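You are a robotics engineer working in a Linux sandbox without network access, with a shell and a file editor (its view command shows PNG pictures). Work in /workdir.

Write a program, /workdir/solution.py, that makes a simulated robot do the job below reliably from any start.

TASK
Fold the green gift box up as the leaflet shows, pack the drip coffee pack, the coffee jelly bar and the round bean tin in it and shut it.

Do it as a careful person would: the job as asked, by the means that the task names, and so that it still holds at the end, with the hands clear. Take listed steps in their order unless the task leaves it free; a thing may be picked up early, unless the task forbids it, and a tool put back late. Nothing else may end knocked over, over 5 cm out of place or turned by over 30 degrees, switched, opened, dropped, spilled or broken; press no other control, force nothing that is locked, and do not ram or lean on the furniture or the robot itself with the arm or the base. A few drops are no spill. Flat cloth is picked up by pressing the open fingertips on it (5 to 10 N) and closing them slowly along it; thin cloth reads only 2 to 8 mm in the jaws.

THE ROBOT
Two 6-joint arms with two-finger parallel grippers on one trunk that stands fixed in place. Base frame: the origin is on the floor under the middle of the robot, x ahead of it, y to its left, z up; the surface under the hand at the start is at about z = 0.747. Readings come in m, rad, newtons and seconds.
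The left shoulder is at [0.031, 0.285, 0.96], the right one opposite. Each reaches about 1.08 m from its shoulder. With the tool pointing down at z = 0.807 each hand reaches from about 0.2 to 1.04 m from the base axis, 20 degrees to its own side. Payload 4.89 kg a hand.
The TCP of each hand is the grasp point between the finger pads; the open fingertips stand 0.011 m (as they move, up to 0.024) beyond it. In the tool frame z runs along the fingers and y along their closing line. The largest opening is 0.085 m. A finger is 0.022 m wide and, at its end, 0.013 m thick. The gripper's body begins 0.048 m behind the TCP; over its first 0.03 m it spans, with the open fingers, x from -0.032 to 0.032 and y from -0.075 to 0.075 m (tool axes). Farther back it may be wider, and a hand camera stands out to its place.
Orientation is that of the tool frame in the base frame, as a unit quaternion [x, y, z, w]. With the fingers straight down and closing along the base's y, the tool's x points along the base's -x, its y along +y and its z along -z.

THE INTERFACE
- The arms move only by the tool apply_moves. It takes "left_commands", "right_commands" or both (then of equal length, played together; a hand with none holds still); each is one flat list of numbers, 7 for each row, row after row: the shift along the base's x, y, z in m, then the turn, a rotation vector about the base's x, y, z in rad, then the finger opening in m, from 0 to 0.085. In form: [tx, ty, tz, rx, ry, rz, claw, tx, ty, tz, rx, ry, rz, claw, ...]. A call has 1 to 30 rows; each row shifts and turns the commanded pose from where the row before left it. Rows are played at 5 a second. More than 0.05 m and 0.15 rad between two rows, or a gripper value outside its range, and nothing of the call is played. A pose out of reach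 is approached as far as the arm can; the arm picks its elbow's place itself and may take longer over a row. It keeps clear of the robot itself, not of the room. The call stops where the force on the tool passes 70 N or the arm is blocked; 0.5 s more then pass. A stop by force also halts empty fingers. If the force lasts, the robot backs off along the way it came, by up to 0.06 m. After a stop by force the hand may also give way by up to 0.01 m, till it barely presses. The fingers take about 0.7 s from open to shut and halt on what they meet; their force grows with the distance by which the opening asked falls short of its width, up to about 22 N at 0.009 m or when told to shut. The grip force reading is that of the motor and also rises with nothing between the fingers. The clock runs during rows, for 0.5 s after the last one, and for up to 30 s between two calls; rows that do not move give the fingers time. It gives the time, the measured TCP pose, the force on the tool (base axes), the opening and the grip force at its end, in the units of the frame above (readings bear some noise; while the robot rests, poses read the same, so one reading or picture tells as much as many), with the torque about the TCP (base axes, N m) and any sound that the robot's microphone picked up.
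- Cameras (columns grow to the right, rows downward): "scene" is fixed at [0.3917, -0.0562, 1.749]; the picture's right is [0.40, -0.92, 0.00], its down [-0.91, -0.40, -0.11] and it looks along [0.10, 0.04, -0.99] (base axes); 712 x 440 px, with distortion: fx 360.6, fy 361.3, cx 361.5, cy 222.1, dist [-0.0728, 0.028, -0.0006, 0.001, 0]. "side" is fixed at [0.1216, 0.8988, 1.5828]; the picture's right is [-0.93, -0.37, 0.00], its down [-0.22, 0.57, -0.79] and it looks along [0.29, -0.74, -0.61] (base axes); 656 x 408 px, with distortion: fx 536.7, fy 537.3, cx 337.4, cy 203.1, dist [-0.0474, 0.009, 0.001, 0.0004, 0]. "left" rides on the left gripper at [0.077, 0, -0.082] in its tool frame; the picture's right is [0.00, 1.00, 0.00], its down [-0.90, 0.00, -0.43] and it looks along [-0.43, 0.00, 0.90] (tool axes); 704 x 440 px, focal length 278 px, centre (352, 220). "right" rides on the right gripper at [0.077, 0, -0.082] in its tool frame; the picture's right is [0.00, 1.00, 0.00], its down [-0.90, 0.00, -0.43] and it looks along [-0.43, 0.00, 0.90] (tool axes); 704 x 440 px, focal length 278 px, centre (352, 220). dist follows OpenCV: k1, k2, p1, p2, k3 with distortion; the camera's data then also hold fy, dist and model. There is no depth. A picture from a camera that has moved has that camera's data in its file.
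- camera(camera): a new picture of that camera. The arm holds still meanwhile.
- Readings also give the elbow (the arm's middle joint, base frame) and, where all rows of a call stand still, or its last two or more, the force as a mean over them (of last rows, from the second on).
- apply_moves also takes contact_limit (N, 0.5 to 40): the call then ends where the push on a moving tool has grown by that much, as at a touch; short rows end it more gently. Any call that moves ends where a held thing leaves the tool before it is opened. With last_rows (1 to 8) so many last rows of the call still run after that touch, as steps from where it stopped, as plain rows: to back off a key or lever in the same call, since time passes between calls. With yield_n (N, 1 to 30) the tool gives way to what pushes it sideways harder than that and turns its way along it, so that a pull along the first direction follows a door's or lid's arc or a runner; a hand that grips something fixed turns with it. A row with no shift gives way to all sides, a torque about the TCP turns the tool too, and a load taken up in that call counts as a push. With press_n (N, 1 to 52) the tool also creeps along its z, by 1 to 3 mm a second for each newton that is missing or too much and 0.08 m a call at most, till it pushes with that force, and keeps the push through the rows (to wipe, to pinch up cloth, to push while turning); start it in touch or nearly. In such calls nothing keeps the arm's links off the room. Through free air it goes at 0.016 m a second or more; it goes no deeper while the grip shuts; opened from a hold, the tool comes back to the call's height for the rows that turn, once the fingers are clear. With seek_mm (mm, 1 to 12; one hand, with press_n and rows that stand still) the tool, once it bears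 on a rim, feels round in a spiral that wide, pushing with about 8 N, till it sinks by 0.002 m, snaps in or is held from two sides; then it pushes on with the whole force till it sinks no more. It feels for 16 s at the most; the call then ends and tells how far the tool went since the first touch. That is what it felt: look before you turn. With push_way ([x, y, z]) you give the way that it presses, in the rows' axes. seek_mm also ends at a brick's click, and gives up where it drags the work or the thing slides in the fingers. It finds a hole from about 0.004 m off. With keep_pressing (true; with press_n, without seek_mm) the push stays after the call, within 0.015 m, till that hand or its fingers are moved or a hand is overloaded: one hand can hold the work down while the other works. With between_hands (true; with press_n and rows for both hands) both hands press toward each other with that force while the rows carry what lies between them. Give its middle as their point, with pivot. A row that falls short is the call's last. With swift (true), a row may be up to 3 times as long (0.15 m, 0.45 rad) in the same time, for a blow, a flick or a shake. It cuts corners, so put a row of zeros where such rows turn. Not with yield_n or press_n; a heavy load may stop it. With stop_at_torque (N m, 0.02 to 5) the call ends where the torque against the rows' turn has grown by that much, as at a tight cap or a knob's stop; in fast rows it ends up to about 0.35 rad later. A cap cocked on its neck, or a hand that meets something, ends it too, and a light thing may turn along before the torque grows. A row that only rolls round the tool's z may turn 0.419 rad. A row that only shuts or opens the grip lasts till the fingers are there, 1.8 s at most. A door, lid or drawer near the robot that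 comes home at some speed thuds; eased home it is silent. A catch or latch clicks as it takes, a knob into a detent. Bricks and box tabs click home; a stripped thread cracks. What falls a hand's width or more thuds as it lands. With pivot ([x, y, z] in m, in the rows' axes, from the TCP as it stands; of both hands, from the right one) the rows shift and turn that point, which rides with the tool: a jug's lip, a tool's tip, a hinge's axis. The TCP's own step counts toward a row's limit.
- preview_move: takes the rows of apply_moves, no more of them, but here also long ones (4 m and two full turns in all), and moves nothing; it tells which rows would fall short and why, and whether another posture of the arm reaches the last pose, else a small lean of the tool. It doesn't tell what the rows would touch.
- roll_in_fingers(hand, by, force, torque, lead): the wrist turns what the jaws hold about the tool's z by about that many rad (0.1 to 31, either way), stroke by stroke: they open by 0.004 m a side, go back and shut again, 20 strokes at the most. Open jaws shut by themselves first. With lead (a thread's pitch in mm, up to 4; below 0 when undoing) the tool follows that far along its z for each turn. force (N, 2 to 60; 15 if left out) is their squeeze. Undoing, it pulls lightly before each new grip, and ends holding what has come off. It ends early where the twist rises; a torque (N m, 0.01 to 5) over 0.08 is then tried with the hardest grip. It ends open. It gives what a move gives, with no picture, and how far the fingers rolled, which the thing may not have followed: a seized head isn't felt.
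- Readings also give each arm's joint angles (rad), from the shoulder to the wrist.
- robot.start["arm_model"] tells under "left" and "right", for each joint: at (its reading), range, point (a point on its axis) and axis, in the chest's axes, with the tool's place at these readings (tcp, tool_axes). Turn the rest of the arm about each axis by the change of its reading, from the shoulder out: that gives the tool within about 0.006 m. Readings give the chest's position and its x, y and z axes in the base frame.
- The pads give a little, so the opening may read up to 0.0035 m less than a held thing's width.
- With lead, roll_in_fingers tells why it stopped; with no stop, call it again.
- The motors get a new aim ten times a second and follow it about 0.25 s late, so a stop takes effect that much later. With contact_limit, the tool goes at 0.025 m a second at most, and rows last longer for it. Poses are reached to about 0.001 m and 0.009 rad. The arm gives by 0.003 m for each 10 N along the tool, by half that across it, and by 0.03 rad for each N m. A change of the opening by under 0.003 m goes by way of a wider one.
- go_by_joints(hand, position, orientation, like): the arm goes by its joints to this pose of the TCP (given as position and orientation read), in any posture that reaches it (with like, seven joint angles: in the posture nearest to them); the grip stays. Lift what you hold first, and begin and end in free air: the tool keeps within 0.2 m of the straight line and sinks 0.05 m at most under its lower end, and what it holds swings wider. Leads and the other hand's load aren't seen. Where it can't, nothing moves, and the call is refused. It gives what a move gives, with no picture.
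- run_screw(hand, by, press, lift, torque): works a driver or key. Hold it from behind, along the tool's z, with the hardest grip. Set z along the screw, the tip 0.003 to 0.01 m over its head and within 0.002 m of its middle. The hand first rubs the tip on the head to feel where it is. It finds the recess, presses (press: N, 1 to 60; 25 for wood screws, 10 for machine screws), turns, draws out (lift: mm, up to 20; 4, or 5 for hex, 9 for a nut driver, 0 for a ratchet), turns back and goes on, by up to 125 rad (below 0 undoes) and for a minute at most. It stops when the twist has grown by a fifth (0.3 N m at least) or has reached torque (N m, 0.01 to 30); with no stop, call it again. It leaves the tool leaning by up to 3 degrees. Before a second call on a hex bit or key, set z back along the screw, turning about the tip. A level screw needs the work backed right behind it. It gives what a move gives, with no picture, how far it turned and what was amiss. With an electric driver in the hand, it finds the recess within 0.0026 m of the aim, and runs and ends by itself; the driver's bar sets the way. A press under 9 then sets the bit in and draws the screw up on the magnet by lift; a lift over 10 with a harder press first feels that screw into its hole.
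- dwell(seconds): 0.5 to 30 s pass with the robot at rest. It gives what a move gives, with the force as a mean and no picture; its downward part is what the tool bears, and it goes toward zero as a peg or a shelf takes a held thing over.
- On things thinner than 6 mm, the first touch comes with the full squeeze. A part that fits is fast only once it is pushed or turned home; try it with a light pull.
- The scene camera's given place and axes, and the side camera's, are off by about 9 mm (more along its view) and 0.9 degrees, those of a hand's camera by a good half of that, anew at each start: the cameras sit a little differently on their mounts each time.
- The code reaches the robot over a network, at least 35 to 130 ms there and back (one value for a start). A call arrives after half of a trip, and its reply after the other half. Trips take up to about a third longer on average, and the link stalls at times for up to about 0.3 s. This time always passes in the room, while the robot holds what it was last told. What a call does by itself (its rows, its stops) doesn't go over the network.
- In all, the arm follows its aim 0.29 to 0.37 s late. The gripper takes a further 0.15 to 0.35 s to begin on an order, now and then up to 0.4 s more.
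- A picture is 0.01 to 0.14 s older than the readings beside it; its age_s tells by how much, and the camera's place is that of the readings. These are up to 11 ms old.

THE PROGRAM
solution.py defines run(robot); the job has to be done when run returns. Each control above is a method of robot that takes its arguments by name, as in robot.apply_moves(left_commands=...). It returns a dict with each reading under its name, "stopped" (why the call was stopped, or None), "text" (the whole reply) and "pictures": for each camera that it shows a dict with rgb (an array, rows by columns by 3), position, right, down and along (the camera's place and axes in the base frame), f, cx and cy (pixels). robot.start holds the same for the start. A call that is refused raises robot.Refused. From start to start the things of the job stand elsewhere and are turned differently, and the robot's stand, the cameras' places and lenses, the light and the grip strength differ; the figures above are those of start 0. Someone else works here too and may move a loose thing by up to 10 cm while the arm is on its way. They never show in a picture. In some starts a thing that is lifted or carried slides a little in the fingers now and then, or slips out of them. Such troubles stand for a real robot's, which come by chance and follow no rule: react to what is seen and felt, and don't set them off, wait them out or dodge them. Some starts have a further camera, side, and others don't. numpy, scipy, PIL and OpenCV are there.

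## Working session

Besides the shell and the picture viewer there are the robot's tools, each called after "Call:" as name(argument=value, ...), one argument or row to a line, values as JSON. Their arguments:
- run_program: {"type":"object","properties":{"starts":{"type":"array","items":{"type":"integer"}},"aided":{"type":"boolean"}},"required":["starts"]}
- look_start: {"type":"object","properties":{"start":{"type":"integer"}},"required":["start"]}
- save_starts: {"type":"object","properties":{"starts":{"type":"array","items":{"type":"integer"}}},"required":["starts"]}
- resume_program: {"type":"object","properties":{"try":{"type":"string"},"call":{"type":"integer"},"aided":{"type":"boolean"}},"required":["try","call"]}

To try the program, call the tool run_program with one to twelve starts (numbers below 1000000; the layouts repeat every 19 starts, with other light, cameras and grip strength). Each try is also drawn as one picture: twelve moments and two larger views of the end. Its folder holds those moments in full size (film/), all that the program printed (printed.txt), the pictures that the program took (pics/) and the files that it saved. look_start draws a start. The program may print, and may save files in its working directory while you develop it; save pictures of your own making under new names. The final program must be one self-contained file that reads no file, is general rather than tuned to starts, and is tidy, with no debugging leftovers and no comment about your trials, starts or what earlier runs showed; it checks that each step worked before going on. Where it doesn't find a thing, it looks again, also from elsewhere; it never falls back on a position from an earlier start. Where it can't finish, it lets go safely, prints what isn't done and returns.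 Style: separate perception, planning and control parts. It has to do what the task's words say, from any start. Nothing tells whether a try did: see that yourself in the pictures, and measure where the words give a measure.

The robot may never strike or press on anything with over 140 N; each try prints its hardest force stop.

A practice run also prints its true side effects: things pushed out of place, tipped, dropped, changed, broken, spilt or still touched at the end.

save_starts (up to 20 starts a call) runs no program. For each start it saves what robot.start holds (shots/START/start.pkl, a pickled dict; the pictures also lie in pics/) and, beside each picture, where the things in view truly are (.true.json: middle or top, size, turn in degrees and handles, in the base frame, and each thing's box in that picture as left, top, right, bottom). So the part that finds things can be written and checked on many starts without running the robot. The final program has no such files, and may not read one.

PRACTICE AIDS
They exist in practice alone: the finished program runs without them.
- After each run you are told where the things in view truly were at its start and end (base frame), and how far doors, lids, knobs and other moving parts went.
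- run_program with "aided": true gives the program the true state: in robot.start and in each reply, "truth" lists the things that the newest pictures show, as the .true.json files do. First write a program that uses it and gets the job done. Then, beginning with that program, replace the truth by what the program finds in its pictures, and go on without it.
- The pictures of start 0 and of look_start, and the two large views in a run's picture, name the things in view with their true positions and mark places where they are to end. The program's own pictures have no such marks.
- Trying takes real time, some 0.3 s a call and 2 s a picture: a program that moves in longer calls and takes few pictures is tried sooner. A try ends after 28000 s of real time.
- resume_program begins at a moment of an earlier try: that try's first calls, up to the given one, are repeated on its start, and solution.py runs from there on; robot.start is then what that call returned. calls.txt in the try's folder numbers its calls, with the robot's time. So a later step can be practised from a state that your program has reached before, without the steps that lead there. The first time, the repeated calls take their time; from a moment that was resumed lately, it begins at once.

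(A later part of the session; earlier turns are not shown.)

```bash
cd /workdir && cat src/20_vision.py
```

```text
# ======================================================================================
# Perception
# ======================================================================================

CELL = 0.005
GRID_X, GRID_Y = np.meshgrid(np.arange(0.1, 1.3, CELL), np.arange(-0.8, 0.9, CELL), indexing="ij")
MOUNT_SPREAD = {True: vec(*[0.008] * 3, *[0.004] * 3), False: vec(*[0.014] * 3, *[0.008] * 3)}


def sort_colours(rgb):
    """Colour name -> which pixels have it. Ratios of the channels are used, so shade does no harm."""
    red, green, blue = np.moveaxis(cv2.GaussianBlur(rgb.astype(np.float32), (0, 0), 0.7) + 4, 2, 0)
    greenish, warm = np.log(green / red), np.log(green / blue)
    dark = (np.abs(greenish) < 0.15) & (np.abs(warm) < 0.35) & (green < 100)
    dark = cv2.morphologyEx(dark.astype(np.uint8), cv2.MORPH_CLOSE, np.ones((7, 7))) > 0
    return {
        "card": (greenish > 0.17) & (warm > 0.08) & (green > 24),
        "wood": (greenish < -0.06) & (greenish > -0.55) & (warm > 0.19) & (warm < 0.68) & (red > 45) & ~dark,
        "red": (greenish < np.where(warm < 0.15, -0.35, -0.62)) & (warm < 0.45) & (red > 45),
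        "blue": (greenish > 0.2) & (warm < -0.22) & (blue > 60),
        "gold": (greenish > -0.62) & (greenish < 0) & (warm > 0.68) & (red > 60),
        "pale": (np.abs(greenish) < 0.16) & (np.abs(warm) < 0.19) & (green > 85),
        "dark": dark,
    }


class View:
    """One picture without its lens distortion. `mount` is the camera's error: a turn and a shift."""

    def __init__(self, name, picture, mount):
        self.name, self.mount = name, mount
        self.focus = vec(picture["f"], picture.get("fy", picture["f"]))
        self.middle = vec(picture["cx"], picture["cy"])
        self.eye = np.asarray(picture["position"], float)
        self.axes = np.array([picture["right"], picture["down"], picture["along"]], float)
        rgb = np.ascontiguousarray(picture["rgb"], np.uint8)
        if picture.get("dist") is not None:
            lens = np.column_stack([np.diag([*self.focus, 0])[:, :2], [*self.middle, 1]])
            rgb = cv2.undistort(rgb, lens, np.asarray(picture["dist"], float))
        self.size = rgb.shape[:2]
        self.colours = sort_colours(rgb)
        red, green = rgb[..., 0].astype(np.float32), rgb[..., 1].astype(np.float32)
        self.greenness = (green - red) / (green + red + 8)

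    def project(self, points, mount=None):
        """The pixels of these points; those behind the lens land far outside the picture."""
        mount = self.mount if mount is None else mount
        seen = (points - self.eye) @ (cv2.Rodrigues(mount[:3])[0] @ self.axes).T + mount[3:]
        return seen[..., :2] / np.maximum(seen[..., 2:], 0.005) * self.focus + self.middle

    def is_clear_of(self, thing):
        """Whether all of the thing lies in front of the lens."""
        return ((np.vstack(thing.faces()) - self.eye) @ self.axes[2]).min() > 0.03

    def silhouette(self, thing):
        faces, mask = thing.faces(self.eye), np.zeros(self.size, np.uint8)
        corners = np.round(self.project(np.vstack(faces)) * 16).astype(np.int32)
        for outline in np.split(corners, np.cumsum([len(face) for face in faces])[:-1]):
            cv2.fillPoly(mask, [outline], 1, cv2.LINE_8, 4)
        return mask

    def from_above(self, mask, height=0.0):
        """A mask of this picture laid out on the grid, at a height over the table."""
        pixels = self.project(np.dstack([GRID_X, GRID_Y, np.full_like(GRID_X, TABLE + height)]))
        return sample(mask.astype(np.float32), pixels)


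def sample(image, pixels):
    return cv2.remap(image, np.clip(pixels, -9, 9999).astype(np.float32), None, cv2.INTER_LINEAR)


class Evidence:
    """Scores a thing's silhouette: its own colours count for it, the background's against it."""

    def __init__(self, views, own, background):
        self.views = views
        self.weights = [sum(view.colours[name].astype(np.float32) for name in own)
                        - sum(view.colours[name].astype(np.float32) for name in background) for view in views]

    def score(self, thing):
        total = 0.0
        for view, weight in zip(self.views, self.weights):
            mask = view.silhouette(thing)
            left, top, wide, high = cv2.boundingRect(mask)
            area = np.s_[top:top + high, left:left + wide]
            total += float((weight[area] * mask[area]).sum())
        return total

    def best(self, things):
        return max(things, key=self.score)

    def climb(self, thing, names, steps):
        """Changes the named values, in steps of so many mm or half degrees, while the score rises."""
        score = self.score(thing)
        for step in steps:
            for _ in range(12):
                before = score
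                for name, sign in itertools.product(names, (1, -1)):
                    change = sign * step * (0.001 if name in "xy" else 0.5 if name == "yaw" else 1.0)
                    trial = thing.changed({name: thing.value(name) + change})
                    trial_score = self.score(trial)
                    if trial_score > score:
                        thing, score = trial, trial_score
                if score == before:
                    break
        return thing


def outline_samples():
    """Points round all panels: for each the two corners that it lies between, and its share of the way."""
    samples, first = [], 0
    for *_, outline in PANELS.values():
        for i in range(len(outline)):
            j = (i + 1) % len(outline)
            count = int(np.linalg.norm(outline[j] - outline[i]) / 0.005)
            samples += [(first + i, first + j, (k + 0.5) / count) for k in range(count)]
        first += len(outline)
    start, end, share = np.array(samples).T
    return start.astype(int), end.astype(int), share[:, None]


OUTLINE = outline_samples()


class Contour:
    """Where the card ends and the table begins in one view, sought within `reach` pixels of a box's outline."""

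    def __init__(self, view, box, reach):
        self.view = view
        start, end, share = OUTLINE
        corners = view.project(np.vstack(box.faces(view.eye)))
        pixels = corners[start] * (1 - share) + corners[end] * share
        along = corners[end] - corners[start]
        normals = along[:, ::-1] * vec(1, -1) / (np.linalg.norm(along, axis=1, keepdims=True) + 1e-9)

        def across(image, offsets):
            return sample(image.astype(np.float32), pixels[:, None] + normals[:, None] * offsets[..., None])

        covered = across(view.silhouette(box), vec(-3, 3)) > 0.5
        normals = normals * np.where(covered[:, 1:], -1, 1)
        offsets = np.arange(-reach - 3.0, reach + 4)
        card, wood = (across(view.colours[name], offsets) > 0.5 for name in ("card", "wood"))
        edge = card[:, :-6] & card[:, 1:-5] & wood[:, 5:-1] & wood[:, 6:]
        nearest = offsets[3:-3][np.argmin(np.where(edge, np.abs(offsets[3:-3]), 99), axis=1)]
        for _ in range(2):
            profile = across(view.greenness, nearest[:, None] + np.linspace(-2.5, 2.5, 11))
            inside = (profile - profile[:, -1:]) / np.maximum(profile[:, :1] - profile[:, -1:], 0.05)
            nearest = nearest + (np.clip(inside, 0, 1).sum(axis=1) - 0.5) * 0.5 - 2.5
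        outer = covered[:, 0] != covered[:, 1]
        self.used = outer & edge.any(axis=1)
        self.expected = int((outer & (card | wood)[:, [reach, reach + 6]].all(axis=1)).sum())
        self.normals = normals[self.used]
        self.pixels = (pixels + normals * nearest[:, None])[self.used]

    def misfit(self, box, mount):
        start, end, share = (part[self.used] for part in OUTLINE)
        corners = np.vstack(box.faces(self.view.eye))
        pixels = self.view.project(corners[start] * (1 - share) + corners[end] * share, mount)
        return ((pixels - self.pixels) * self.normals).sum(axis=1)


def fit_outline(views, box, spreads, reaches, mounts=None):
    """Fits a box's outline to the edges of the card in the views, by robust least squares.

    `spreads` tells which of the box's values may change, and how far they are likely to. The cameras'
    `mounts`, if given, are fitted too, in place. Returns the box, the share of its outline that lies on
    an edge, and how uncertain its place is.
    """
    names, cameras = list(spreads), list(mounts or {})
    spread = np.concatenate([list(spreads.values())] + [MOUNT_SPREAD[name in HANDS] for name in cameras])
    prior = np.concatenate([[box.value(name) for name in names], np.zeros(6 * len(cameras))])
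    state = np.concatenate([prior[:len(names)]] + [mounts[name] for name in cameras])

    def unpack(values):
        return box.changed(dict(zip(names, values))), dict(zip(cameras, values[len(names):].reshape(-1, 6)))

    def misfit(values):
        trial, trial_mounts = unpack(values)
        return np.concatenate([contour.misfit(trial, trial_mounts.get(contour.view.name)) for contour in contours])

    for reach in reaches:
        contours = [Contour(view, unpack(state)[0], reach) for view in views]
        error = misfit(state)
        slopes = np.column_stack([(misfit(state + step) - error) * 1e3 for step in np.diag(spread) * 1e-3])
        step = np.zeros(len(state))
        for _ in range(4):
            weighted = slopes.T / (1 + ((error + slopes @ step) / (0.25 * reach)) ** 2)
            normal = weighted @ slopes + np.eye(len(state))
            step = -np.linalg.solve(normal, weighted @ error + (state - prior) / spread)
        state = state + step * spread
        for name, mount in unpack(state)[1].items():
            mounts[name][:] = mount
    agreement = (np.abs(misfit(state)) < 1.5).sum() / max(sum(contour.expected for contour in contours), 40)
    doubt = np.sqrt(np.diag(np.linalg.inv(normal))) * spread
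    return unpack(state)[0], agreement, float(np.linalg.norm(doubt[:3] * vec(1, 1, 0.002)))


def fit_box(views, box, unsure, far=False):
    """The box fitted near its expected state. The `unsure` folds are tried at all their angles; with `far`
    so is a wide area round it. Returns what fit_outline returns."""
    views = [view for view in views if view.is_clear_of(box)]
    evidence, expected = Evidence(views, ("card",), ("wood",)), box
    if far:
        shifts = np.arange(-0.125, 0.13, 0.025)
        box = evidence.best(replace(box, x=box.x + x, y=box.y + y) for x in shifts for y in shifts)
        box = evidence.best(replace(box, yaw=box.yaw + yaw) for yaw in range(-60, 61, 10))
    for steps in ((8, 4), (4, 2)):
        box = evidence.climb(box, PLACE, steps)
        for name in unsure:
            trials = [box.changed({name: angle}) for angle in (expected.value(name), *range(0, 101, 5))]
            box = max(trials, key=lambda trial: evidence.score(trial) - abs(trial.value(name) - expected.value(name)))
    spreads = {"x": 0.01, "y": 0.01, "yaw": 3.0}
    spreads.update({name: 5.0 if name in unsure else 2.0 for name in PANELS if name != "floor"})
    return fit_outline(views, box, spreads, (6, 4, 3, 2))


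def stencil(box, half):
    """The box's shape from above on a small grid, with its origin `half` cells from each border."""
    shape = np.zeros((2 * half + 1, 2 * half + 1), np.float32)
    for face in box.faces():
        cv2.fillPoly(shape, [np.round((face - box.centre)[:, 1::-1] / CELL + half).astype(np.int32)], 1.0)
    return shape


def find_blank(views):
    """The flat blank's rough place, by matching its shape to the card seen from above; or None."""
    card = np.sum([view.from_above(view.colours["card"]) for view in views], axis=0)
    wood = np.sum([view.from_above(view.colours["wood"]) for view in views], axis=0)
    half = int(0.3 / CELL)
    votes = np.pad((card - wood) / np.maximum(card + wood, 1), half)
    best, blank = 0.55, None
    for yaw in range(-180, 180, 4):
        shape = stencil(Box(yaw=yaw), half)
        match = cv2.matchTemplate(votes, shape, cv2.TM_CCORR) / shape.sum()
        cell = np.unravel_index(np.argmax(match), match.shape)
        if match[cell] > best:
            best, blank = match[cell], Box(GRID_X[cell], GRID_Y[cell], yaw)
    return blank


def disc(radius):
    cells = 2 * int(round(radius / CELL)) + 1
    return cv2.getStructuringElement(cv2.MORPH_ELLIPSE, (cells, cells))


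def local_share(layer, radius):
    return cv2.filter2D(layer, -1, disc(radius) / disc(radius).sum())


def fit_good(views, guess):
    """The good fitted near a guess, and how well its colours and its outline match there (0 to 1)."""
    kind = guess.kind
    evidence = Evidence(views, {kind.mark, kind.body}, ("wood", "card"))
    good = guess
    for steps in ((8,), (8, 4, 2, 1, 0.5)):
        if not kind.is_round:
            good = evidence.best(replace(good, yaw=yaw) for yaw in (good.yaw, *range(-90, 90, 15)))
        good = evidence.climb(good, PLACE[:2] if kind.is_round else PLACE, steps)
    quality = 0.0
    for view in views:
        mask = view.silhouette(good)
        ring = cv2.dilate(mask, np.ones((11, 11))) > cv2.dilate(mask, np.ones((5, 5)))
        if mask.sum() > 80:
            inside, table = mask > 0, view.colours["wood"] | view.colours["card"]
            marked = min(1.0, view.colours[kind.mark][inside].mean() / 0.06)
            coloured = min(1.0, (view.colours[kind.mark] | view.colours[kind.body])[inside].mean() / 0.5)
            quality = max(quality, marked * coloured * (1 - table[inside].mean()) ** 2 * table[ring].mean())
    return good, quality


def find_good(views, kind, region):
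    """The good of this kind within a region of the grid, or None."""
    likely = np.zeros_like(GRID_X, np.float32)
    for view in views:
        mark, body, table = (view.from_above(mask, kind.height) for mask in (
            view.colours[kind.mark], view.colours[kind.mark] | view.colours[kind.body],
            view.colours["wood"] | view.colours["card"]))
        likely += np.minimum(local_share(mark, 0.035), 0.05) * local_share(body, 0.02) * local_share(table, 0.08)
    likely, found = likely * region, []
    while len(found) < 3 and likely.max() > 0.003:
        cell = np.unravel_index(np.argmax(likely), likely.shape)
        found.append(fit_good(views, Good(GRID_X[cell], GRID_Y[cell], 0.0, kind)))
        likely[np.hypot(GRID_X - GRID_X[cell], GRID_Y - GRID_Y[cell]) < 0.07] = 0
    good, quality = max(found, key=lambda pair: pair[1], default=(None, 0.0))
    return good if quality > 0.35 else None


def find_table(views, blank):
    """The cells of the grid that are table top, bare or with small things on it, round the blank."""
    bare = np.any([view.from_above(view.colours["wood"]) > 0.5 for view in views], axis=0).astype(np.uint8)
    bare = cv2.morphologyEx(bare, cv2.MORPH_OPEN, disc(0.015))
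    near = np.hypot(GRID_X - blank.x, GRID_Y - blank.y) < 0.3
    front = np.percentile([GRID_X[:, 0][row > 0].min() for row in (bare * near).T if row.any()], 15)
    covered = footprint(blank, 0.01) & (GRID_X >= front)
    top = cv2.morphologyEx(bare | covered, cv2.MORPH_CLOSE, disc(0.045))
    _, labels = cv2.connectedComponents(top)
    return labels == np.bincount(labels[covered]).argmax()


def footprint(thing, margin):
    """The cells of the grid under a thing or within a margin of it."""
    mask = np.zeros(GRID_X.shape, np.uint8)
    for face in thing.faces():
        cells = (face[:, 1::-1] - vec(GRID_Y[0, 0], GRID_X[0, 0])) / CELL
        cv2.fillPoly(mask, [np.round(cells).astype(np.int32)], 1)
    return cv2.dilate(mask, disc(margin)) > 0


class Eyes:
    """The cameras, and what has been learnt of how they sit on their mounts."""

    def __init__(self, robot):
        self.robot = robot
        self.mounts = {name: np.zeros(6) for name in robot.start["pictures"]}

    def first_views(self):
        return [View(name, picture, self.mounts[name]) for name, picture in self.robot.start["pictures"].items()]

    def views(self, *cameras):
        return [View(name, self.robot.camera(camera=name)["pictures"][name], self.mounts[name])
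                for name in cameras or ("scene", *HANDS)]

    def calibrate(self, views):
        """Fits the mounts and the flat blank together. Returns the blank, or None if they do not agree."""
        blank = find_blank(views)
        if blank is None:
            return None
        for mount in self.mounts.values():
            mount[:] = 0
        spreads = {"x": 0.03, "y": 0.03, "yaw": 5.0}
        blank, agreement, _ = fit_outline(views, blank, spreads, (14, 10, 8, 5, 3, 2, 2), self.mounts)
        return blank if agreement > 0.85 else None
```

```bash
cd /workdir && cat src/30_plan.py src/40_control.py
```

```text
# ======================================================================================
# Planning: where things go, and the poses of the hands for each fold
# ======================================================================================

WIDE = 0.085
ARM_ROOT = vec(0.06, 0.42, 0.96)        # the left arm's first axis at shoulder height
ARM_REACH, WRIST = 0.90, 0.266          # from there to the wrist, and from the wrist to the fingertips
FINGERS = np.array([(x, side * y, -z) for x in (-0.011, 0.011) for side in (-1, 1)
                    for y, z in ((0.0065, 0), (0.013, 0.008), (0.013, 0.04))])
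UPRIGHT = 89.0                          # the back wall while the lid is worked


def leaning(hand, out=0.0, back=0.0, roll=0.0):
    """Fingers down, with the hand leaning to its own side and to -u. A roll of 90 has the camera outside."""
    return turn(V, -back) * turn(U, -SIDE[hand] * out) * turn(Z, -SIDE[hand] * roll) * DOWN


def standoff(rot, normal):
    """How far the shut fingertips stay from a panel's middle plane when they touch it on the side `normal`."""
    return float((rot.apply(FINGERS) @ -normal).max()) + HALF_CARD


def within_reach(hand, pose):
    """The pose, leaning toward the shoulder about its fingertips as far as the arm's length asks."""
    root = ARM_ROOT * vec(1, SIDE[hand], 1)
    for lean in range(0, 31, 2):
        trial = pose.turned(turn(np.cross(Z, root - pose.tip), lean), pose.tip)
        if np.linalg.norm(trial.tip - trial.rot.apply(Z) * WRIST - root) < ARM_REACH:
            break
    return trial


def lookout(place, hand, aside=0.24, ahead=0.0, height=0.27, heading=0.0):
    """A hand clear of the work, with its camera on it."""
    frame = Placed(place.x, place.y)
    return within_reach(hand, frame.hand((ahead, SIDE[hand] * aside, height), turn(Z, heading) * DOWN, WIDE))


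# ---- Room on the table

class Layout:
    """The free table top, and where the box and the goods should go on it."""

    def __init__(self, table, blank):
        self.table = table
        band = table[:, np.abs(GRID_Y[0] - blank.y) < 0.25].mean(axis=1)
        self.near = float(GRID_X[np.argmax(band > 0.5), 0])
        self.blocked = cv2.dilate((~table & (GRID_X > self.near + 0.06)).astype(np.uint8), disc(0.03)) > 0

    def room_for(self, box, wishes):
        """The box, shifted to lie on the free table and near the wished-for places (place, weight)."""
        half = int(0.3 / CELL)
        shape = stencil(box, half)
        trouble = np.pad(self.blocked + 0.1 * (GRID_X < self.near - 0.03), half).astype(np.float32)
        cost = cv2.matchTemplate(trouble, shape, cv2.TM_CCORR) * CELL ** 2 * 10
        for place, weight in wishes:
            cost += weight * ((GRID_X - place.x) ** 2 + (GRID_Y - place.y) ** 2)
        cell = np.unravel_index(np.argmin(cost), cost.shape)
        return replace(box, x=float(GRID_X[cell]), y=float(GRID_Y[cell]))

    def folding_place(self, box):
        """Square to the robot, near the table's edge, where both hands reach round the open blank."""
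        wish = Placed(float(np.clip(0.56, self.near + 0.07, self.near + 0.11)), 0.07)
        return self.room_for(replace(box, yaw=0.0), [(wish, 1.0)])

    def packing_place(self, box):
        """Far enough from the robot's body for hands that lean toward it."""
        return replace(box, x=max(box.x, 0.54), yaw=0.0)

    def route(self, box, goal):
        """The places through which the blank slides and turns to a goal."""
        span, stops = wrap(goal.yaw - box.yaw), [box]
        count = int(abs(span) / 12) + 1
        for step in range(count):
            stop = replace(box, yaw=box.yaw + span * step / count)
            stops.append(self.room_for(stop, [(goal, 1.0), (stops[-1], 0.5 if step else 2.0)]))
        return stops + [replace(goal, yaw=box.yaw + span)]

    def keep_clear(self, blank):
        """The cells that the blank and the fingers will pass over."""
        goal = self.folding_place(blank)
        zone = np.any([footprint(stop, 0.03) for stop in self.route(blank, goal)], axis=0)
        return zone | ((np.abs(GRID_X - goal.x) < 0.11) & (np.abs(GRID_Y - goal.y) < 0.285))

    def parking_place(self, good, others, zone):
        """The nearest free place for a good outside the zone, with its length along x."""
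        taken = np.any([cv2.dilate(zone.astype(np.uint8), disc(0.06)) > 0,
                        cv2.dilate(self.blocked.astype(np.uint8), disc(0.05)) > 0,
                        *[footprint(other, 0.075) for other in others]], axis=0)
        free = ~taken & (GRID_X > max(self.near + 0.07, 0.38)) & (np.hypot(GRID_X, GRID_Y) < 0.97)
        cost = np.where(free, np.hypot(GRID_X - good.x, GRID_Y - good.y), np.inf)
        cell = np.unravel_index(np.argmin(cost), cost.shape)
        return replace(good, x=float(GRID_X[cell]), y=float(GRID_Y[cell]), yaw=0.0) if free.any() else None


# ---- The front and the back wall

LIFT_V = 0.035                          # beside the notch in the front wall's edge


def floor_hold(box, hand, v):
    """A fingertip on the floor, in line with the other hand's push on the front wall and leaning away from it."""
    away = unit(box.way(0.6, 0, 0) + SIDE[hand] * V)
    rot = turn(np.cross(Z, away), 32) * DOWN
    return Pose(box.point(0.032, v, HALF_CARD + standoff(rot, Z)), rot)


def edge_finger(box, v, u, z, back=0.0):
    """The shut fingers in front of the front wall, with their leading edge at (u, z)."""
    rot = turn(V, -back) * DOWN
    return box.hand(vec(u, v, z) + rot.apply(0.011 * U), rot)


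def edge_ramp(box, v, top):
    """Pushes against the flat wall's edge and rises with it. The finger gains on the edge's arc all the way, so
    the blank slides a little under the holding hand and the push that carries the edge up never slackens."""
    length = FRONT_U - FLOOR_U
    gains = {-0.004: 0.0045, 0.004: 0.007, 0.012: 0.008, 0.02: 0.009, 0.031: 0.0105, 0.042: 0.011}
    return [edge_finger(box, v, gain - FLOOR_U - np.sqrt(length ** 2 - z ** 2), z)
            for z, gain in gains.items() if z <= top]


def wall_push(box, v):
    """From under the lifted edge until the front wall is past upright."""
    arc = ((0.075, 4, 0), (0.064, 4, 0), (0.057, 12, 3), (0.057, 25, 7), (0.057, 38, 11), (0.055, 52, 15),
           (0.048, 68, 15), (0.045, 85, 15), (0.045, 100, 15))
    return [edge_finger(box, v, -FLOOR_U - radius * cos(angle), radius * sin(angle), back)
            for radius, angle, back in arc]


def front_grip(box, hand, wall, floor=0.0, width=0.0, height=0.03, out=30, roll=-90):
    """The fingers astride the front wall, which is folded by `wall` on a floor tipped up by `floor`."""
    radius = 2 * FLOOR_U + 0.002 * min(1, floor / 30)
    crease = vec(FLOOR_U - radius * cos(floor), SIDE[hand] * 0.035, radius * sin(floor) + HALF_CARD)
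    tilt = floor + wall - 90
    return box.hand(crease + turn(V, tilt).apply(Z) * height, leaning(hand, out, -tilt, roll), width)


def carried(pose, start, stop):
    """The pose of a hand that holds a thing, once the thing has gone from one place to another."""
    return pose.turned(turn(Z, stop.yaw - start.yaw), start.centre).shifted(stop.centre - start.centre)


def lid_hold(box, hand):
    rot = leaning(hand, 45, -12, -90)
    return box.hand((0.215, SIDE[hand] * 0.055, 0.0095), rot)


def floor_flip(box, hand):
    """Carries the floor over the back crease. The hand stays nearly upright, the front wall giving way."""
    return [front_grip(box, hand, 90 - floor + np.clip(floor - 100, 0, 20), floor)
            for floor in (0, 10, 20, 30, 45, 60, 75, 90, 105, 120, 130, 136)]


# ---- The ears and the side walls

def ear_sweep(box, hand, wall):
    """A finger that sweeps one wall's ear from flat to well past its fold. The back ear is met with the hand
    rolled, to stay clear of the lid's wing."""
    s, end = SIDE[hand], 1 if wall == "back" else -1
    if wall == "front":
        stages = [(angle, 15, 0, 0, 0.024) for angle in (-25, 0, 22, 45, 67, 90, 112, 135)]
    else:
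        stages = [(-15, 43, 0, 90, 0.04), (0, 40, 0, 90, 0.034), (22, 40, 5, 75, 0.026), (45, 38, 12, 50, 0.022),
                  (67, 32, 20, 25, 0.022), (90, 25, 25, 5, 0.022), (112, 18, 25, 0, 0.022), (135, 15, 25, 0, 0.022)]
    fold = box.value(wall)
    upward, inward = vec(end * cos(fold), 0, sin(fold)), vec(-end * sin(fold), 0, cos(fold))
    poses = []
    for angle, out, back, roll, height in stages:
        rot = leaning(hand, out, back, roll)
        along, behind = s * V * cos(angle) + inward * sin(angle), s * V * sin(angle) - inward * cos(angle)
        point = vec(end * FLOOR_U, s * EAR_V, HALF_CARD) + upward * height + along * 0.036
        poses.append(box.hand(point + behind * standoff(rot, behind), rot))
    return poses


def strip_finger(box, hand, radius, angle, out=45):
    """A finger under a side strip, on an arc about its crease."""
    rot = leaning(hand, out, 0, -90)
    return box.hand(vec(0, SIDE[hand] * (FLOOR_V + radius * cos(angle)), radius * sin(angle)) - rot.apply(0.011 * U), rot)


def ear_press(box, hand, u, z):
    """The open fingers over the top edges of the two ears of one side."""
    return box.hand((u, SIDE[hand] * 0.093, z), leaning(hand, 12, 0, 90), 0.068)


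def roll_finger(box, hand, v, z, width=0.042):
    """The open hand that rolls a side strip over the ears, by the place of its inner finger."""
    return box.hand((-0.006, SIDE[hand] * v, z), leaning(hand, 0, 8), width, finger=-SIDE[hand] * V)


def rim_press(box, hand, z):
    return box.hand((0, SIDE[hand] * 0.088, z), leaning(hand, 15, 12))


# ---- The goods

SLOTS = {DRIP: (0.015, 0.050), JELLY: (-0.03, -0.060), TIN: (-0.01, -0.01)}   # v when set down, and at the end


def good_grip(good, hand, height=0.0, heading=0.0, width=0.0):
    """The fingers across a good, `height` over the grasp; of the headings that fit, the one nearest `heading`."""
    kind = good.kind
    yaw = heading if kind.is_round else heading + wrap(good.yaw - heading, 180)
    depth = 0.011 if kind.is_round else 0.015
    pose = Placed(good.x, good.y, yaw).hand((0, 0, kind.height - depth + height), DOWN, kind.width)
    return within_reach(hand, pose).opened(width)


def in_box(box, kind, v):
    return Good(*box.point(0, v, 0)[:2], box.yaw, kind)


def good_push(box, kind, start, end):
    """A finger that goes down behind a good in the box and slides it from one v to another."""
    behind = np.sign(start - end)
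    first, last = (v + behind * (kind.width / 2 + 0.013) for v in (start, end))
    return [box.hand((0, v, z), DOWN) for v, z in ((first + behind * 0.004, 0.045), (first + behind * 0.004, 0.006),
                                                   (last, 0.006), (last + behind * 0.003, 0.006),
                                                   (last + behind * 0.003, 0.05))]


# ---- The lid

def with_lid(box, shut, **folds):
    """The box with its lid `shut` degrees past upright."""
    return box.changed({"back": UPRIGHT, "lid": shut + 90 - UPRIGHT, **folds})


def wing_fork(box, hand, wing, width, beyond=0.009):
    """The fingers astride a wing from the lid's far end."""
    s = SIDE[hand]
    rot, shift = box.changed({f"{hand} wing": wing}).frames()[f"{hand} wing"]
    fingers = facing(vec(-cos(5), -s * sin(5), 0), s * V)
    return box.hand(rot @ vec(0.190 + beyond, s * 0.1155, 0) + shift, Rotation.from_matrix(rot) * fingers, width)


def wing_prop(box, hand, aside=0.0, above=0.0):
    """A fingertip on a side wall's top, under the wing's edge: it keeps the lid from sinking."""
    rot = leaning(hand, 50)
    return box.hand(vec(-0.037, SIDE[hand] * (0.088 + aside), 0.0675 + above) - rot.apply(SIDE[hand] * 0.0065 * V), rot)


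def tuck_finger(box, hand, tuck, radius=0.04, back=20, gap=0.0):
    """The front finger of the open hand on the outside of the tuck flap."""
    rot = leaning(hand, 10, back, 90)
    flap, shift = box.changed({"tuck": tuck}).frames()["tuck"]
    outside, closing = -flap[:, 2], rot.apply(V)
    corner = min(0, -np.sign(closing @ U) * 0.0065 * closing @ outside) - 0.011 * abs(rot.apply(U) @ outside)
    point = flap @ vec(TUCK_U + radius, SIDE[hand] * 0.01, 0) + shift + outside * (HALF_CARD + gap - corner)
    return box.hand(point, rot, 0.05, finger=-U)


def lid_corner(box, hand, tuck):
    """One fingertip on the lid and one on the tuck flap: the opening sets the flap's angle."""
    frames = box.changed({"tuck": tuck}).frames()
    on_tuck, on_lid = (frames[name][0] @ vec(TUCK_U + u, 0, -HALF_CARD) + frames[name][1]
                       for name, u in (("tuck", 0.036), ("lid", -0.036)))
    fingers = np.cross(V, on_lid - on_tuck)
    return box.hand((on_tuck + on_lid) / 2, facing(fingers, SIDE[hand] * V), float(np.linalg.norm(on_lid - on_tuck)))


def lid_press(box, hand, z):
    return box.hand((-0.03, 0, z), leaning(hand, 10, 10))


# ======================================================================================
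# Control
# ======================================================================================

ROW_TIME, MOST_ROWS = 0.2, 30


class Mishap(Exception):
    """A move, a grip or a look did not go as planned; the step may be tried again."""


class Arms:
    """Moves the hands through poses, and keeps track of what they were last told and what they felt."""

    def __init__(self, robot):
        self.robot, self.reading, self.clicks = robot, robot.start, 0
        self.aim = {hand: self.measured(hand).opened(min(WIDE, self.width(hand))) for hand in HANDS}

    def measured(self, hand):
        rot = Rotation.from_quat(self.reading[f"{hand}_orientation"])
        return Pose(np.array(self.reading[f"{hand}_position"]) + rot.apply(TIP * Z), rot, self.width(hand))

    def width(self, hand):
        return max(0.0, float(self.reading[f"{hand}_width"]))

    def call(self, control, **arguments):
        try:
            self.reading = getattr(self.robot, control)(**arguments)
        except self.robot.Refused as refusal:
            raise Mishap(f"{control} was refused: {refusal}") from refusal
        self.clicks += sum(line.count("click") for line in self.reading["text"].splitlines() if "heard" in line)

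    def rows(self, paths, speed, spin):
        """The paths cut into rows of poses, in step with each other and led by the present aims."""
        rows = [{hand: self.aim[hand] for hand in paths}]
        for goals in zip(*paths.values()):
            starts, goals = rows[-1], dict(zip(paths, goals))
            time = max(max(np.linalg.norm(goals[hand].tip - starts[hand].tip) / speed,
                           np.degrees((goals[hand].rot * starts[hand].rot.inv()).magnitude()) / spin) for hand in paths)
            count = max(1, int(np.ceil(time / ROW_TIME - 1e-6)))
            rows += [{hand: starts[hand].toward(goals[hand], (i + 1) / count) for hand in paths} for i in range(count)]
        return rows

    def play(self, rows, options):
        commands = {f"{hand}_commands": [float(number) for last, row in zip(rows, rows[1:]) for number in (
            *(row[hand].tcp - last[hand].tcp), *(row[hand].rot * last[hand].rot.inv()).as_rotvec(), row[hand].width)]
            for hand in rows[0]}
        self.call("apply_moves", **commands, **options)
        stopped, fell_short = self.reading["stopped"], "out of reach" in self.reading["text"]
        for hand, pose in rows[-1].items():
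            on_course = not (stopped or fell_short or "press_n" in options)
            self.aim[hand] = pose if on_course else self.measured(hand).opened(pose.width)
        if fell_short and any(np.linalg.norm(pose.tcp - self.aim[hand].tcp) > 0.004 for hand, pose in rows[-1].items()):
            raise Mishap("a pose was out of reach")
        return stopped

    def move(self, paths, speed=0.22, spin=40, rest=0, carrying=False, **options):
        """Moves the hands, each to a pose or through a list of poses. Returns whether a touch ended the move."""
        paths = {hand: path if isinstance(path, list) else [path] for hand, path in paths.items()}
        rows = self.rows({hand: path + path[-1:] * rest for hand, path in paths.items()}, speed, spin)
        while len(rows) > 1:
            stopped = self.play(rows[:MOST_ROWS + 1], options)
            if not stopped:
                rows = rows[MOST_ROWS:]
            elif "as much as was asked" in stopped:
                return True
            elif "left the tool" in stopped and not carrying:
                # Card that slides out from between the fingers ends the call too: go on with the rest.
                played = int(re.search(r"row (\d+)", stopped).group(1))
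                rest_of_rows = rows[min(played + 1, len(rows) - 1):]
                rows = self.rows({hand: [row[hand] for row in rest_of_rows] for hand in paths}, speed, spin)
            else:
                raise Mishap(stopped.split(";")[0])
        return False

    def go(self, hand, path, **how):
        return self.move({hand: path}, **how)

    def shift(self, hand, shift, **how):
        return self.go(hand, self.aim[hand].shifted(shift), **how)

    def grip(self, hand, width, **how):
        self.go(hand, self.aim[hand].opened(width), rest=3, **how)

    def wait(self, seconds):
        self.call("dwell", seconds=seconds)

    def press(self, hand, force, keep=False, rest=6):
        """Presses straight down from where the hand is."""
        self.go(hand, self.aim[hand], rest=rest, press_n=force, push_way=[0, 0, -1], keep_pressing=keep)

    def hold_down(self, hand, pose, force):
        """Sets a fingertip down from just above a pose and keeps it pressing."""
        self.go(hand, pose.shifted(0.012 * Z))
        self.go(hand, pose.shifted(0.002 * Z), speed=0.05)
        self.press(hand, force, keep=True)

    def lift_off(self, hand, shift=0.03 * Z):
        """Ends a press. The push lingers in the robot's own aim, so that is set anew in free air."""
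        self.shift(hand, shift)
        pose = self.measured(hand).opened(self.aim[hand].width)
        self.call("go_by_joints", hand=hand, position=pose.tcp.tolist(), orientation=pose.rot.as_quat().tolist(),
                  like=list(self.reading[f"{hand}_joint angles"]))
        self.aim[hand] = pose
```

```bash
cd /workdir && sed -n 1,270p src/50_job.py
```

```text
# ======================================================================================
# The job
# ======================================================================================

PINCHED = 0.0008                        # an opening over this has card between the fingers
LID_PARTS = ("back", "lid", "tuck", "left wing", "right wing")


def strip_parts(hand):
    return tuple(f"{hand} {part}" for part in ("outer", "bridge", "inner"))


def distance(one, other):
    return float(np.hypot(one.x - other.x, one.y - other.y))


def check(condition, trouble):
    if not condition:
        raise Mishap(trouble)


class Job:
    """The steps of the job. Each checks its own result and raises Mishap if it is not there."""

    def __init__(self, robot):
        self.arms, self.eyes = Arms(robot), Eyes(robot)
        self.box = self.layout = None
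        self.holder = None              # the hand that pinches the front wall
        self.carrying = None            # the hand that carries a good

    def steps(self):
        """What each step is to do, its action, and the folds that it may change."""
        ears = {hand: (f"{hand} front ear", f"{hand} back ear", "back") for hand in HANDS}
        return [
            ("find the blank", self.survey, ()),
            ("move the goods out of the way", self.clear_table, ()),
            ("raise the front wall", self.raise_front, ("front",)),
            ("slide the blank into place", self.place_blank, ("front",)),
            ("fold the front and back walls", self.fold_walls, ("front", "back")),
            *[(f"fold the {hand} ears in", partial(self.fold_ears, hand), ears[hand]) for hand in ("right", "left")],
            *[(f"raise the {hand} wall", partial(self.raise_side, hand), strip_parts(hand)) for hand in HANDS],
            *[(f"roll the {hand} wall over", partial(self.roll_side, hand), strip_parts(hand)) for hand in HANDS],
            ("slide the box into place", self.place_box, ()),
            *[(f"pack the {kind.name}", partial(self.pack, kind), ()) for kind in GOODS],
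            ("shut the lid", self.shut_lid, LID_PARTS),
        ]

    def attempt(self, action, folds, tries=4):
        for _ in range(tries):
            try:
                return action()
            except Mishap as mishap:
                print(f"Trying again: {mishap}.")
                self.withdraw()
                if self.layout is not None:
                    self.look(*folds)
        raise Mishap("it failed at every try")

    # ---- Looking, and getting about

    def park(self, *hands):
        self.arms.move({hand: lookout(self.box, hand) for hand in hands or HANDS})

    def free_hands(self):
        return [hand for hand in HANDS if self.arms.aim[hand].tip[2] > TABLE + 0.22 and hand != self.carrying]

    def expect(self, folds):
        self.box = self.box.changed(folds)

    def look(self, *unsure):
        """Finds the box anew; if the pictures do not settle it, from other places too."""
        views = []
        for elsewhere in (None, (0.16, -0.05, 0.33), (0.3, 0.05, 0.36)):
            if elsewhere and self.free_hands():
                self.arms.move({hand: lookout(self.box, hand, *elsewhere) for hand in self.free_hands()})
            views = self.eyes.views() + views[:3]
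            for far in (False, True):
                box, agreement, doubt = fit_box(views, self.box, unsure, far)
                if agreement > 0.7 and doubt < 0.002:
                    self.box = box
                    return
        raise Mishap("the box was not seen as it should be")

    def close_in(self, plan):
        """Takes the hands to the poses that `plan` gives for the box, and follows the box if it has been moved."""
        for _ in range(4):
            known = self.box
            self.arms.move(plan(known))
            self.look()
            if distance(known, self.box) < 0.005 and abs(known.yaw - self.box.yaw) < 3:
                self.box = known
                return
            self.arms.move({hand: self.arms.aim[hand].shifted(0.08 * Z) for hand in plan(known)})
        raise Mishap("the box does not stay where it is")

    def withdraw(self):
        """Lets go of everything, a carried good down on the table, and takes both hands up and clear."""
        arms = self.arms
        for hand in HANDS:
            if hand == self.carrying and arms.width(hand) > 0.01:
                arms.shift(hand, (TABLE - arms.aim[hand].tip[2]) * Z, contact_limit=4)
            if arms.aim[hand].tip[2] < TABLE + 0.22:
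                if arms.width(hand) > PINCHED:
                    arms.grip(hand, min(WIDE, arms.width(hand) + 0.015))
                arms.lift_off(hand, arms.aim[hand].rot.apply(-0.06 * Z))
                arms.shift(hand, max(0, TABLE + 0.25 - arms.aim[hand].tip[2]) * Z)
        self.holder = self.carrying = None
        if self.box is not None:
            self.park()

    def hold_front(self, hand, wall, **style):
        """Pinches the front wall and brings it to an angle; `style` goes to front_grip."""
        arms = self.arms
        if self.holder != hand:
            self.let_front_go()
            angle, width = max(70, self.box.value("front")), 0.04 if self.box.value("front") > 70 else 0.06
            self.close_in(lambda box: {hand: [front_grip(box, hand, angle, 0, width, height, **style)
                                              for height in (0.16, 0.1)]})
            arms.go(hand, front_grip(self.box, hand, angle, 0, width, **style), speed=0.1)
            arms.grip(hand, 0.0)
            self.holder = hand
        arms.go(hand, front_grip(self.box, hand, wall, **style), speed=0.1)
        self.check_hold()
        self.expect({"front": wall})
        self.look()

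    def check_hold(self):
        check(self.arms.width(self.holder) > PINCHED, "the front wall is not between the fingers")

    def let_front_go(self):
        if self.holder is not None:
            hand, self.holder = self.holder, None
            self.arms.grip(hand, 0.04)
            self.arms.shift(hand, self.arms.aim[hand].rot.apply(-0.07 * Z))
            self.arms.shift(hand, 0.08 * Z)
            self.park(hand)

    # ---- The table

    def survey(self):
        """Finds the blank, and from views of it all round learns the cameras' errors and the free table."""
        blank = find_blank(self.eyes.first_views()) if self.box is None else None
        for place in (Placed(0.6, 0.0), Placed(0.45, 0.15), Placed(0.7, -0.1)):
            if blank is None:
                self.arms.move({hand: lookout(place, hand, 0.3, height=0.33) for hand in HANDS})
                blank = find_blank(self.eyes.views())
        check(blank is not None, "the blank was not seen")
        self.box, middle, views = blank, Placed(*blank.point(0.05, 0, 0)[:2]), []
        for hand in HANDS:
            for heading in (65, -65):
                self.arms.move({hand: lookout(middle, hand, 0.03, 0, 0.24, heading * SIDE[hand]),
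                                OTHER[hand]: lookout(middle, OTHER[hand], 0.33, -0.03, 0.3)}, spin=42)
                views += self.eyes.views(hand, *([OTHER[hand]] if heading > 0 else []))
        self.park()
        views += self.eyes.views(*self.eyes.mounts)
        blank = self.eyes.calibrate(views)
        check(blank is not None, "the views of the blank do not agree")
        self.box, self.layout = blank, Layout(find_table(views, blank), blank)

    def find(self, *kinds):
        """The goods of these kinds, sought from ever other places until all are seen."""
        found = {}
        for elsewhere in (None, (0.42, 0, 0.3), (0.3, 0.15, 0.3), (0.12, -0.1, 0.33)):
            if elsewhere:
                self.arms.move({hand: lookout(self.box, hand, *elsewhere) for hand in self.free_hands()})
            views = self.eyes.views()
            found = {kind: found.get(kind) or find_good(views, kind, self.layout.table) for kind in kinds}
            if all(found.values()):
                return list(found.values())
        raise Mishap("not seen: " + ", ".join(kind.name for kind, good in found.items() if good is None))

    def pick(self, good):
        """Picks a good up after a last look from close by, and returns the hand that has it."""
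        arms, kind = self.arms, good.kind
        hand, height = "left" if good.y > self.box.y else "right", 0.15
        for _ in range(6):
            arms.go(hand, good_grip(good, hand, height, width=WIDE))
            around = np.hypot(GRID_X - good.x, GRID_Y - good.y) < 0.16
            known, good = good, find_good(self.eyes.views(hand), kind, around)
            check(good is not None, f"the {kind.name} is not where it was")
            if height < 0.1 and distance(known, good) < 0.005:
                break
            if height < 0.1:
                arms.shift(hand, 0.1 * Z)
            height = 0.05 if distance(known, good) < 0.03 and height > 0.1 else 0.15
        else:
            raise Mishap(f"the {kind.name} does not stay where it is")
        heading, width = arms.aim[hand].heading, kind.width + 0.02
        arms.go(hand, good_grip(good, hand, 0.025, heading, width), rest=1)
        touched = arms.go(hand, good_grip(good, hand, 0, heading, width), contact_limit=6)
        check(not touched, f"the fingers met something beside the {kind.name}")
        arms.grip(hand, 0.0)
        self.carrying = hand
        self.carry(kind, [arms.aim[hand], good_grip(good, hand, 0.11, heading)])
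        return hand

    def carry(self, kind, path):
        self.arms.go(self.carrying, path, speed=0.18, carrying=True)
        check(abs(self.arms.width(self.carrying) - kind.width) < 0.005, f"the {kind.name} is not in the fingers")

    def put_down(self, place, slack):
        """Lowers the carried good onto a place until it touches, opens by `slack` and rises."""
        arms, hand = self.arms, self.carrying
        self.carry(place.kind, [good_grip(place, hand, height) for height in (0.11, 0.025)])
        arms.go(hand, good_grip(place, hand, -0.001), contact_limit=4, carrying=True)
        self.carrying = None
        arms.grip(hand, place.kind.width + slack)
        arms.go(hand, good_grip(place, hand, 0.04, width=place.kind.width + slack), speed=0.1)
        arms.go(hand, good_grip(place, hand, 0.12, width=place.kind.width + slack))

    def clear_table(self):
        """Parks the goods that lie where the blank or the fingers will pass."""
        for _ in range(6):
            goods, zone = self.find(*GOODS), self.layout.keep_clear(self.box)
            in_the_way = [good for good in goods if (footprint(good, 0.005) & zone).any()]
            if not in_the_way:
                return
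            good = max(in_the_way, key=lambda good: distance(good, self.box))
            place = self.layout.parking_place(good, [other for other in goods if other is not good], zone)
            check(place is not None, f"there is no room for the {good.kind.name}")
            self.pick(good)
            self.put_down(place, 0.02)
            self.park()
            self.look()
        raise Mishap("the goods are still in the way")

    # ---- The front and the back wall

    def raise_front(self):
        """Lifts the flat wall by its edge, then pushes it up from below; the other hand holds the floor."""
        if self.box.value("front") > 40:
            return
        arms = self.arms
        hand = "left" if sin(self.box.yaw) < 0.1 else "right"
        other, v = OTHER[hand], LIFT_V * SIDE[hand] * (1 if cos(self.box.yaw) > 0 else -1)
        self.close_in(lambda box: {hand: edge_finger(box, v, -0.135, 0.08),
                                   other: floor_hold(box, other, v).shifted(0.08 * Z)})
        for _ in range(5):
            arms.hold_down(other, floor_hold(self.box, other, v), 13)
            if self.box.value("front") >= 13:
                break
            # A first small lift leaves the edge a little above the table, where the finger's face can carry it.
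            top, rests_at = (0.02, 3) if self.box.value("front") < 2 else (0.042, 22)
            arms.go(hand, edge_finger(self.box, v, -FRONT_U - 0.005, 0.012))
            arms.go(hand, edge_finger(self.box, v, -FRONT_U - 0.005, -0.004), speed=0.03, rest=1)
            arms.go(hand, edge_ramp(self.box, v, top), speed=0.03)
            arms.wait(4)
            arms.go(hand, edge_finger(self.box, v, -0.135, 0.06))
            arms.lift_off(other, 0.015 * Z)
            self.expect({"front": rests_at, **dict(zip("xy", self.box.point(0.007, 0, 0)))})
            self.look("front")
        else:
            raise Mishap("the front wall's edge did not come up")
        arms.go(hand, wall_push(self.box, v), speed=0.1)
        arms.wait(3)
        arms.shift(hand, self.box.way(-0.03, 0, 0.06))
        arms.lift_off(other)
        arms.move({side: arms.aim[side].shifted(0.1 * Z) for side in HANDS})
        self.park()
        self.expect({"front": 52})
        self.look("front")
        check(self.box.value("front") > 40, "the front wall did not stay up")

    def place_blank(self):
        """Slides and turns the blank by its front wall to where both hands can work on it."""
        goal = self.layout.folding_place(self.box)
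        route = self.layout.route(self.box, goal)
        hand = "left" if np.mean([stop.point(-FLOOR_U, 0, 0)[1] for stop in route]) > goal.y else "right"
        span = route[-1].yaw - route[0].yaw
        roll = min((-90, 90), key=lambda roll: abs(wrap(self.box.yaw - SIDE[hand] * roll) + span / 2))
```

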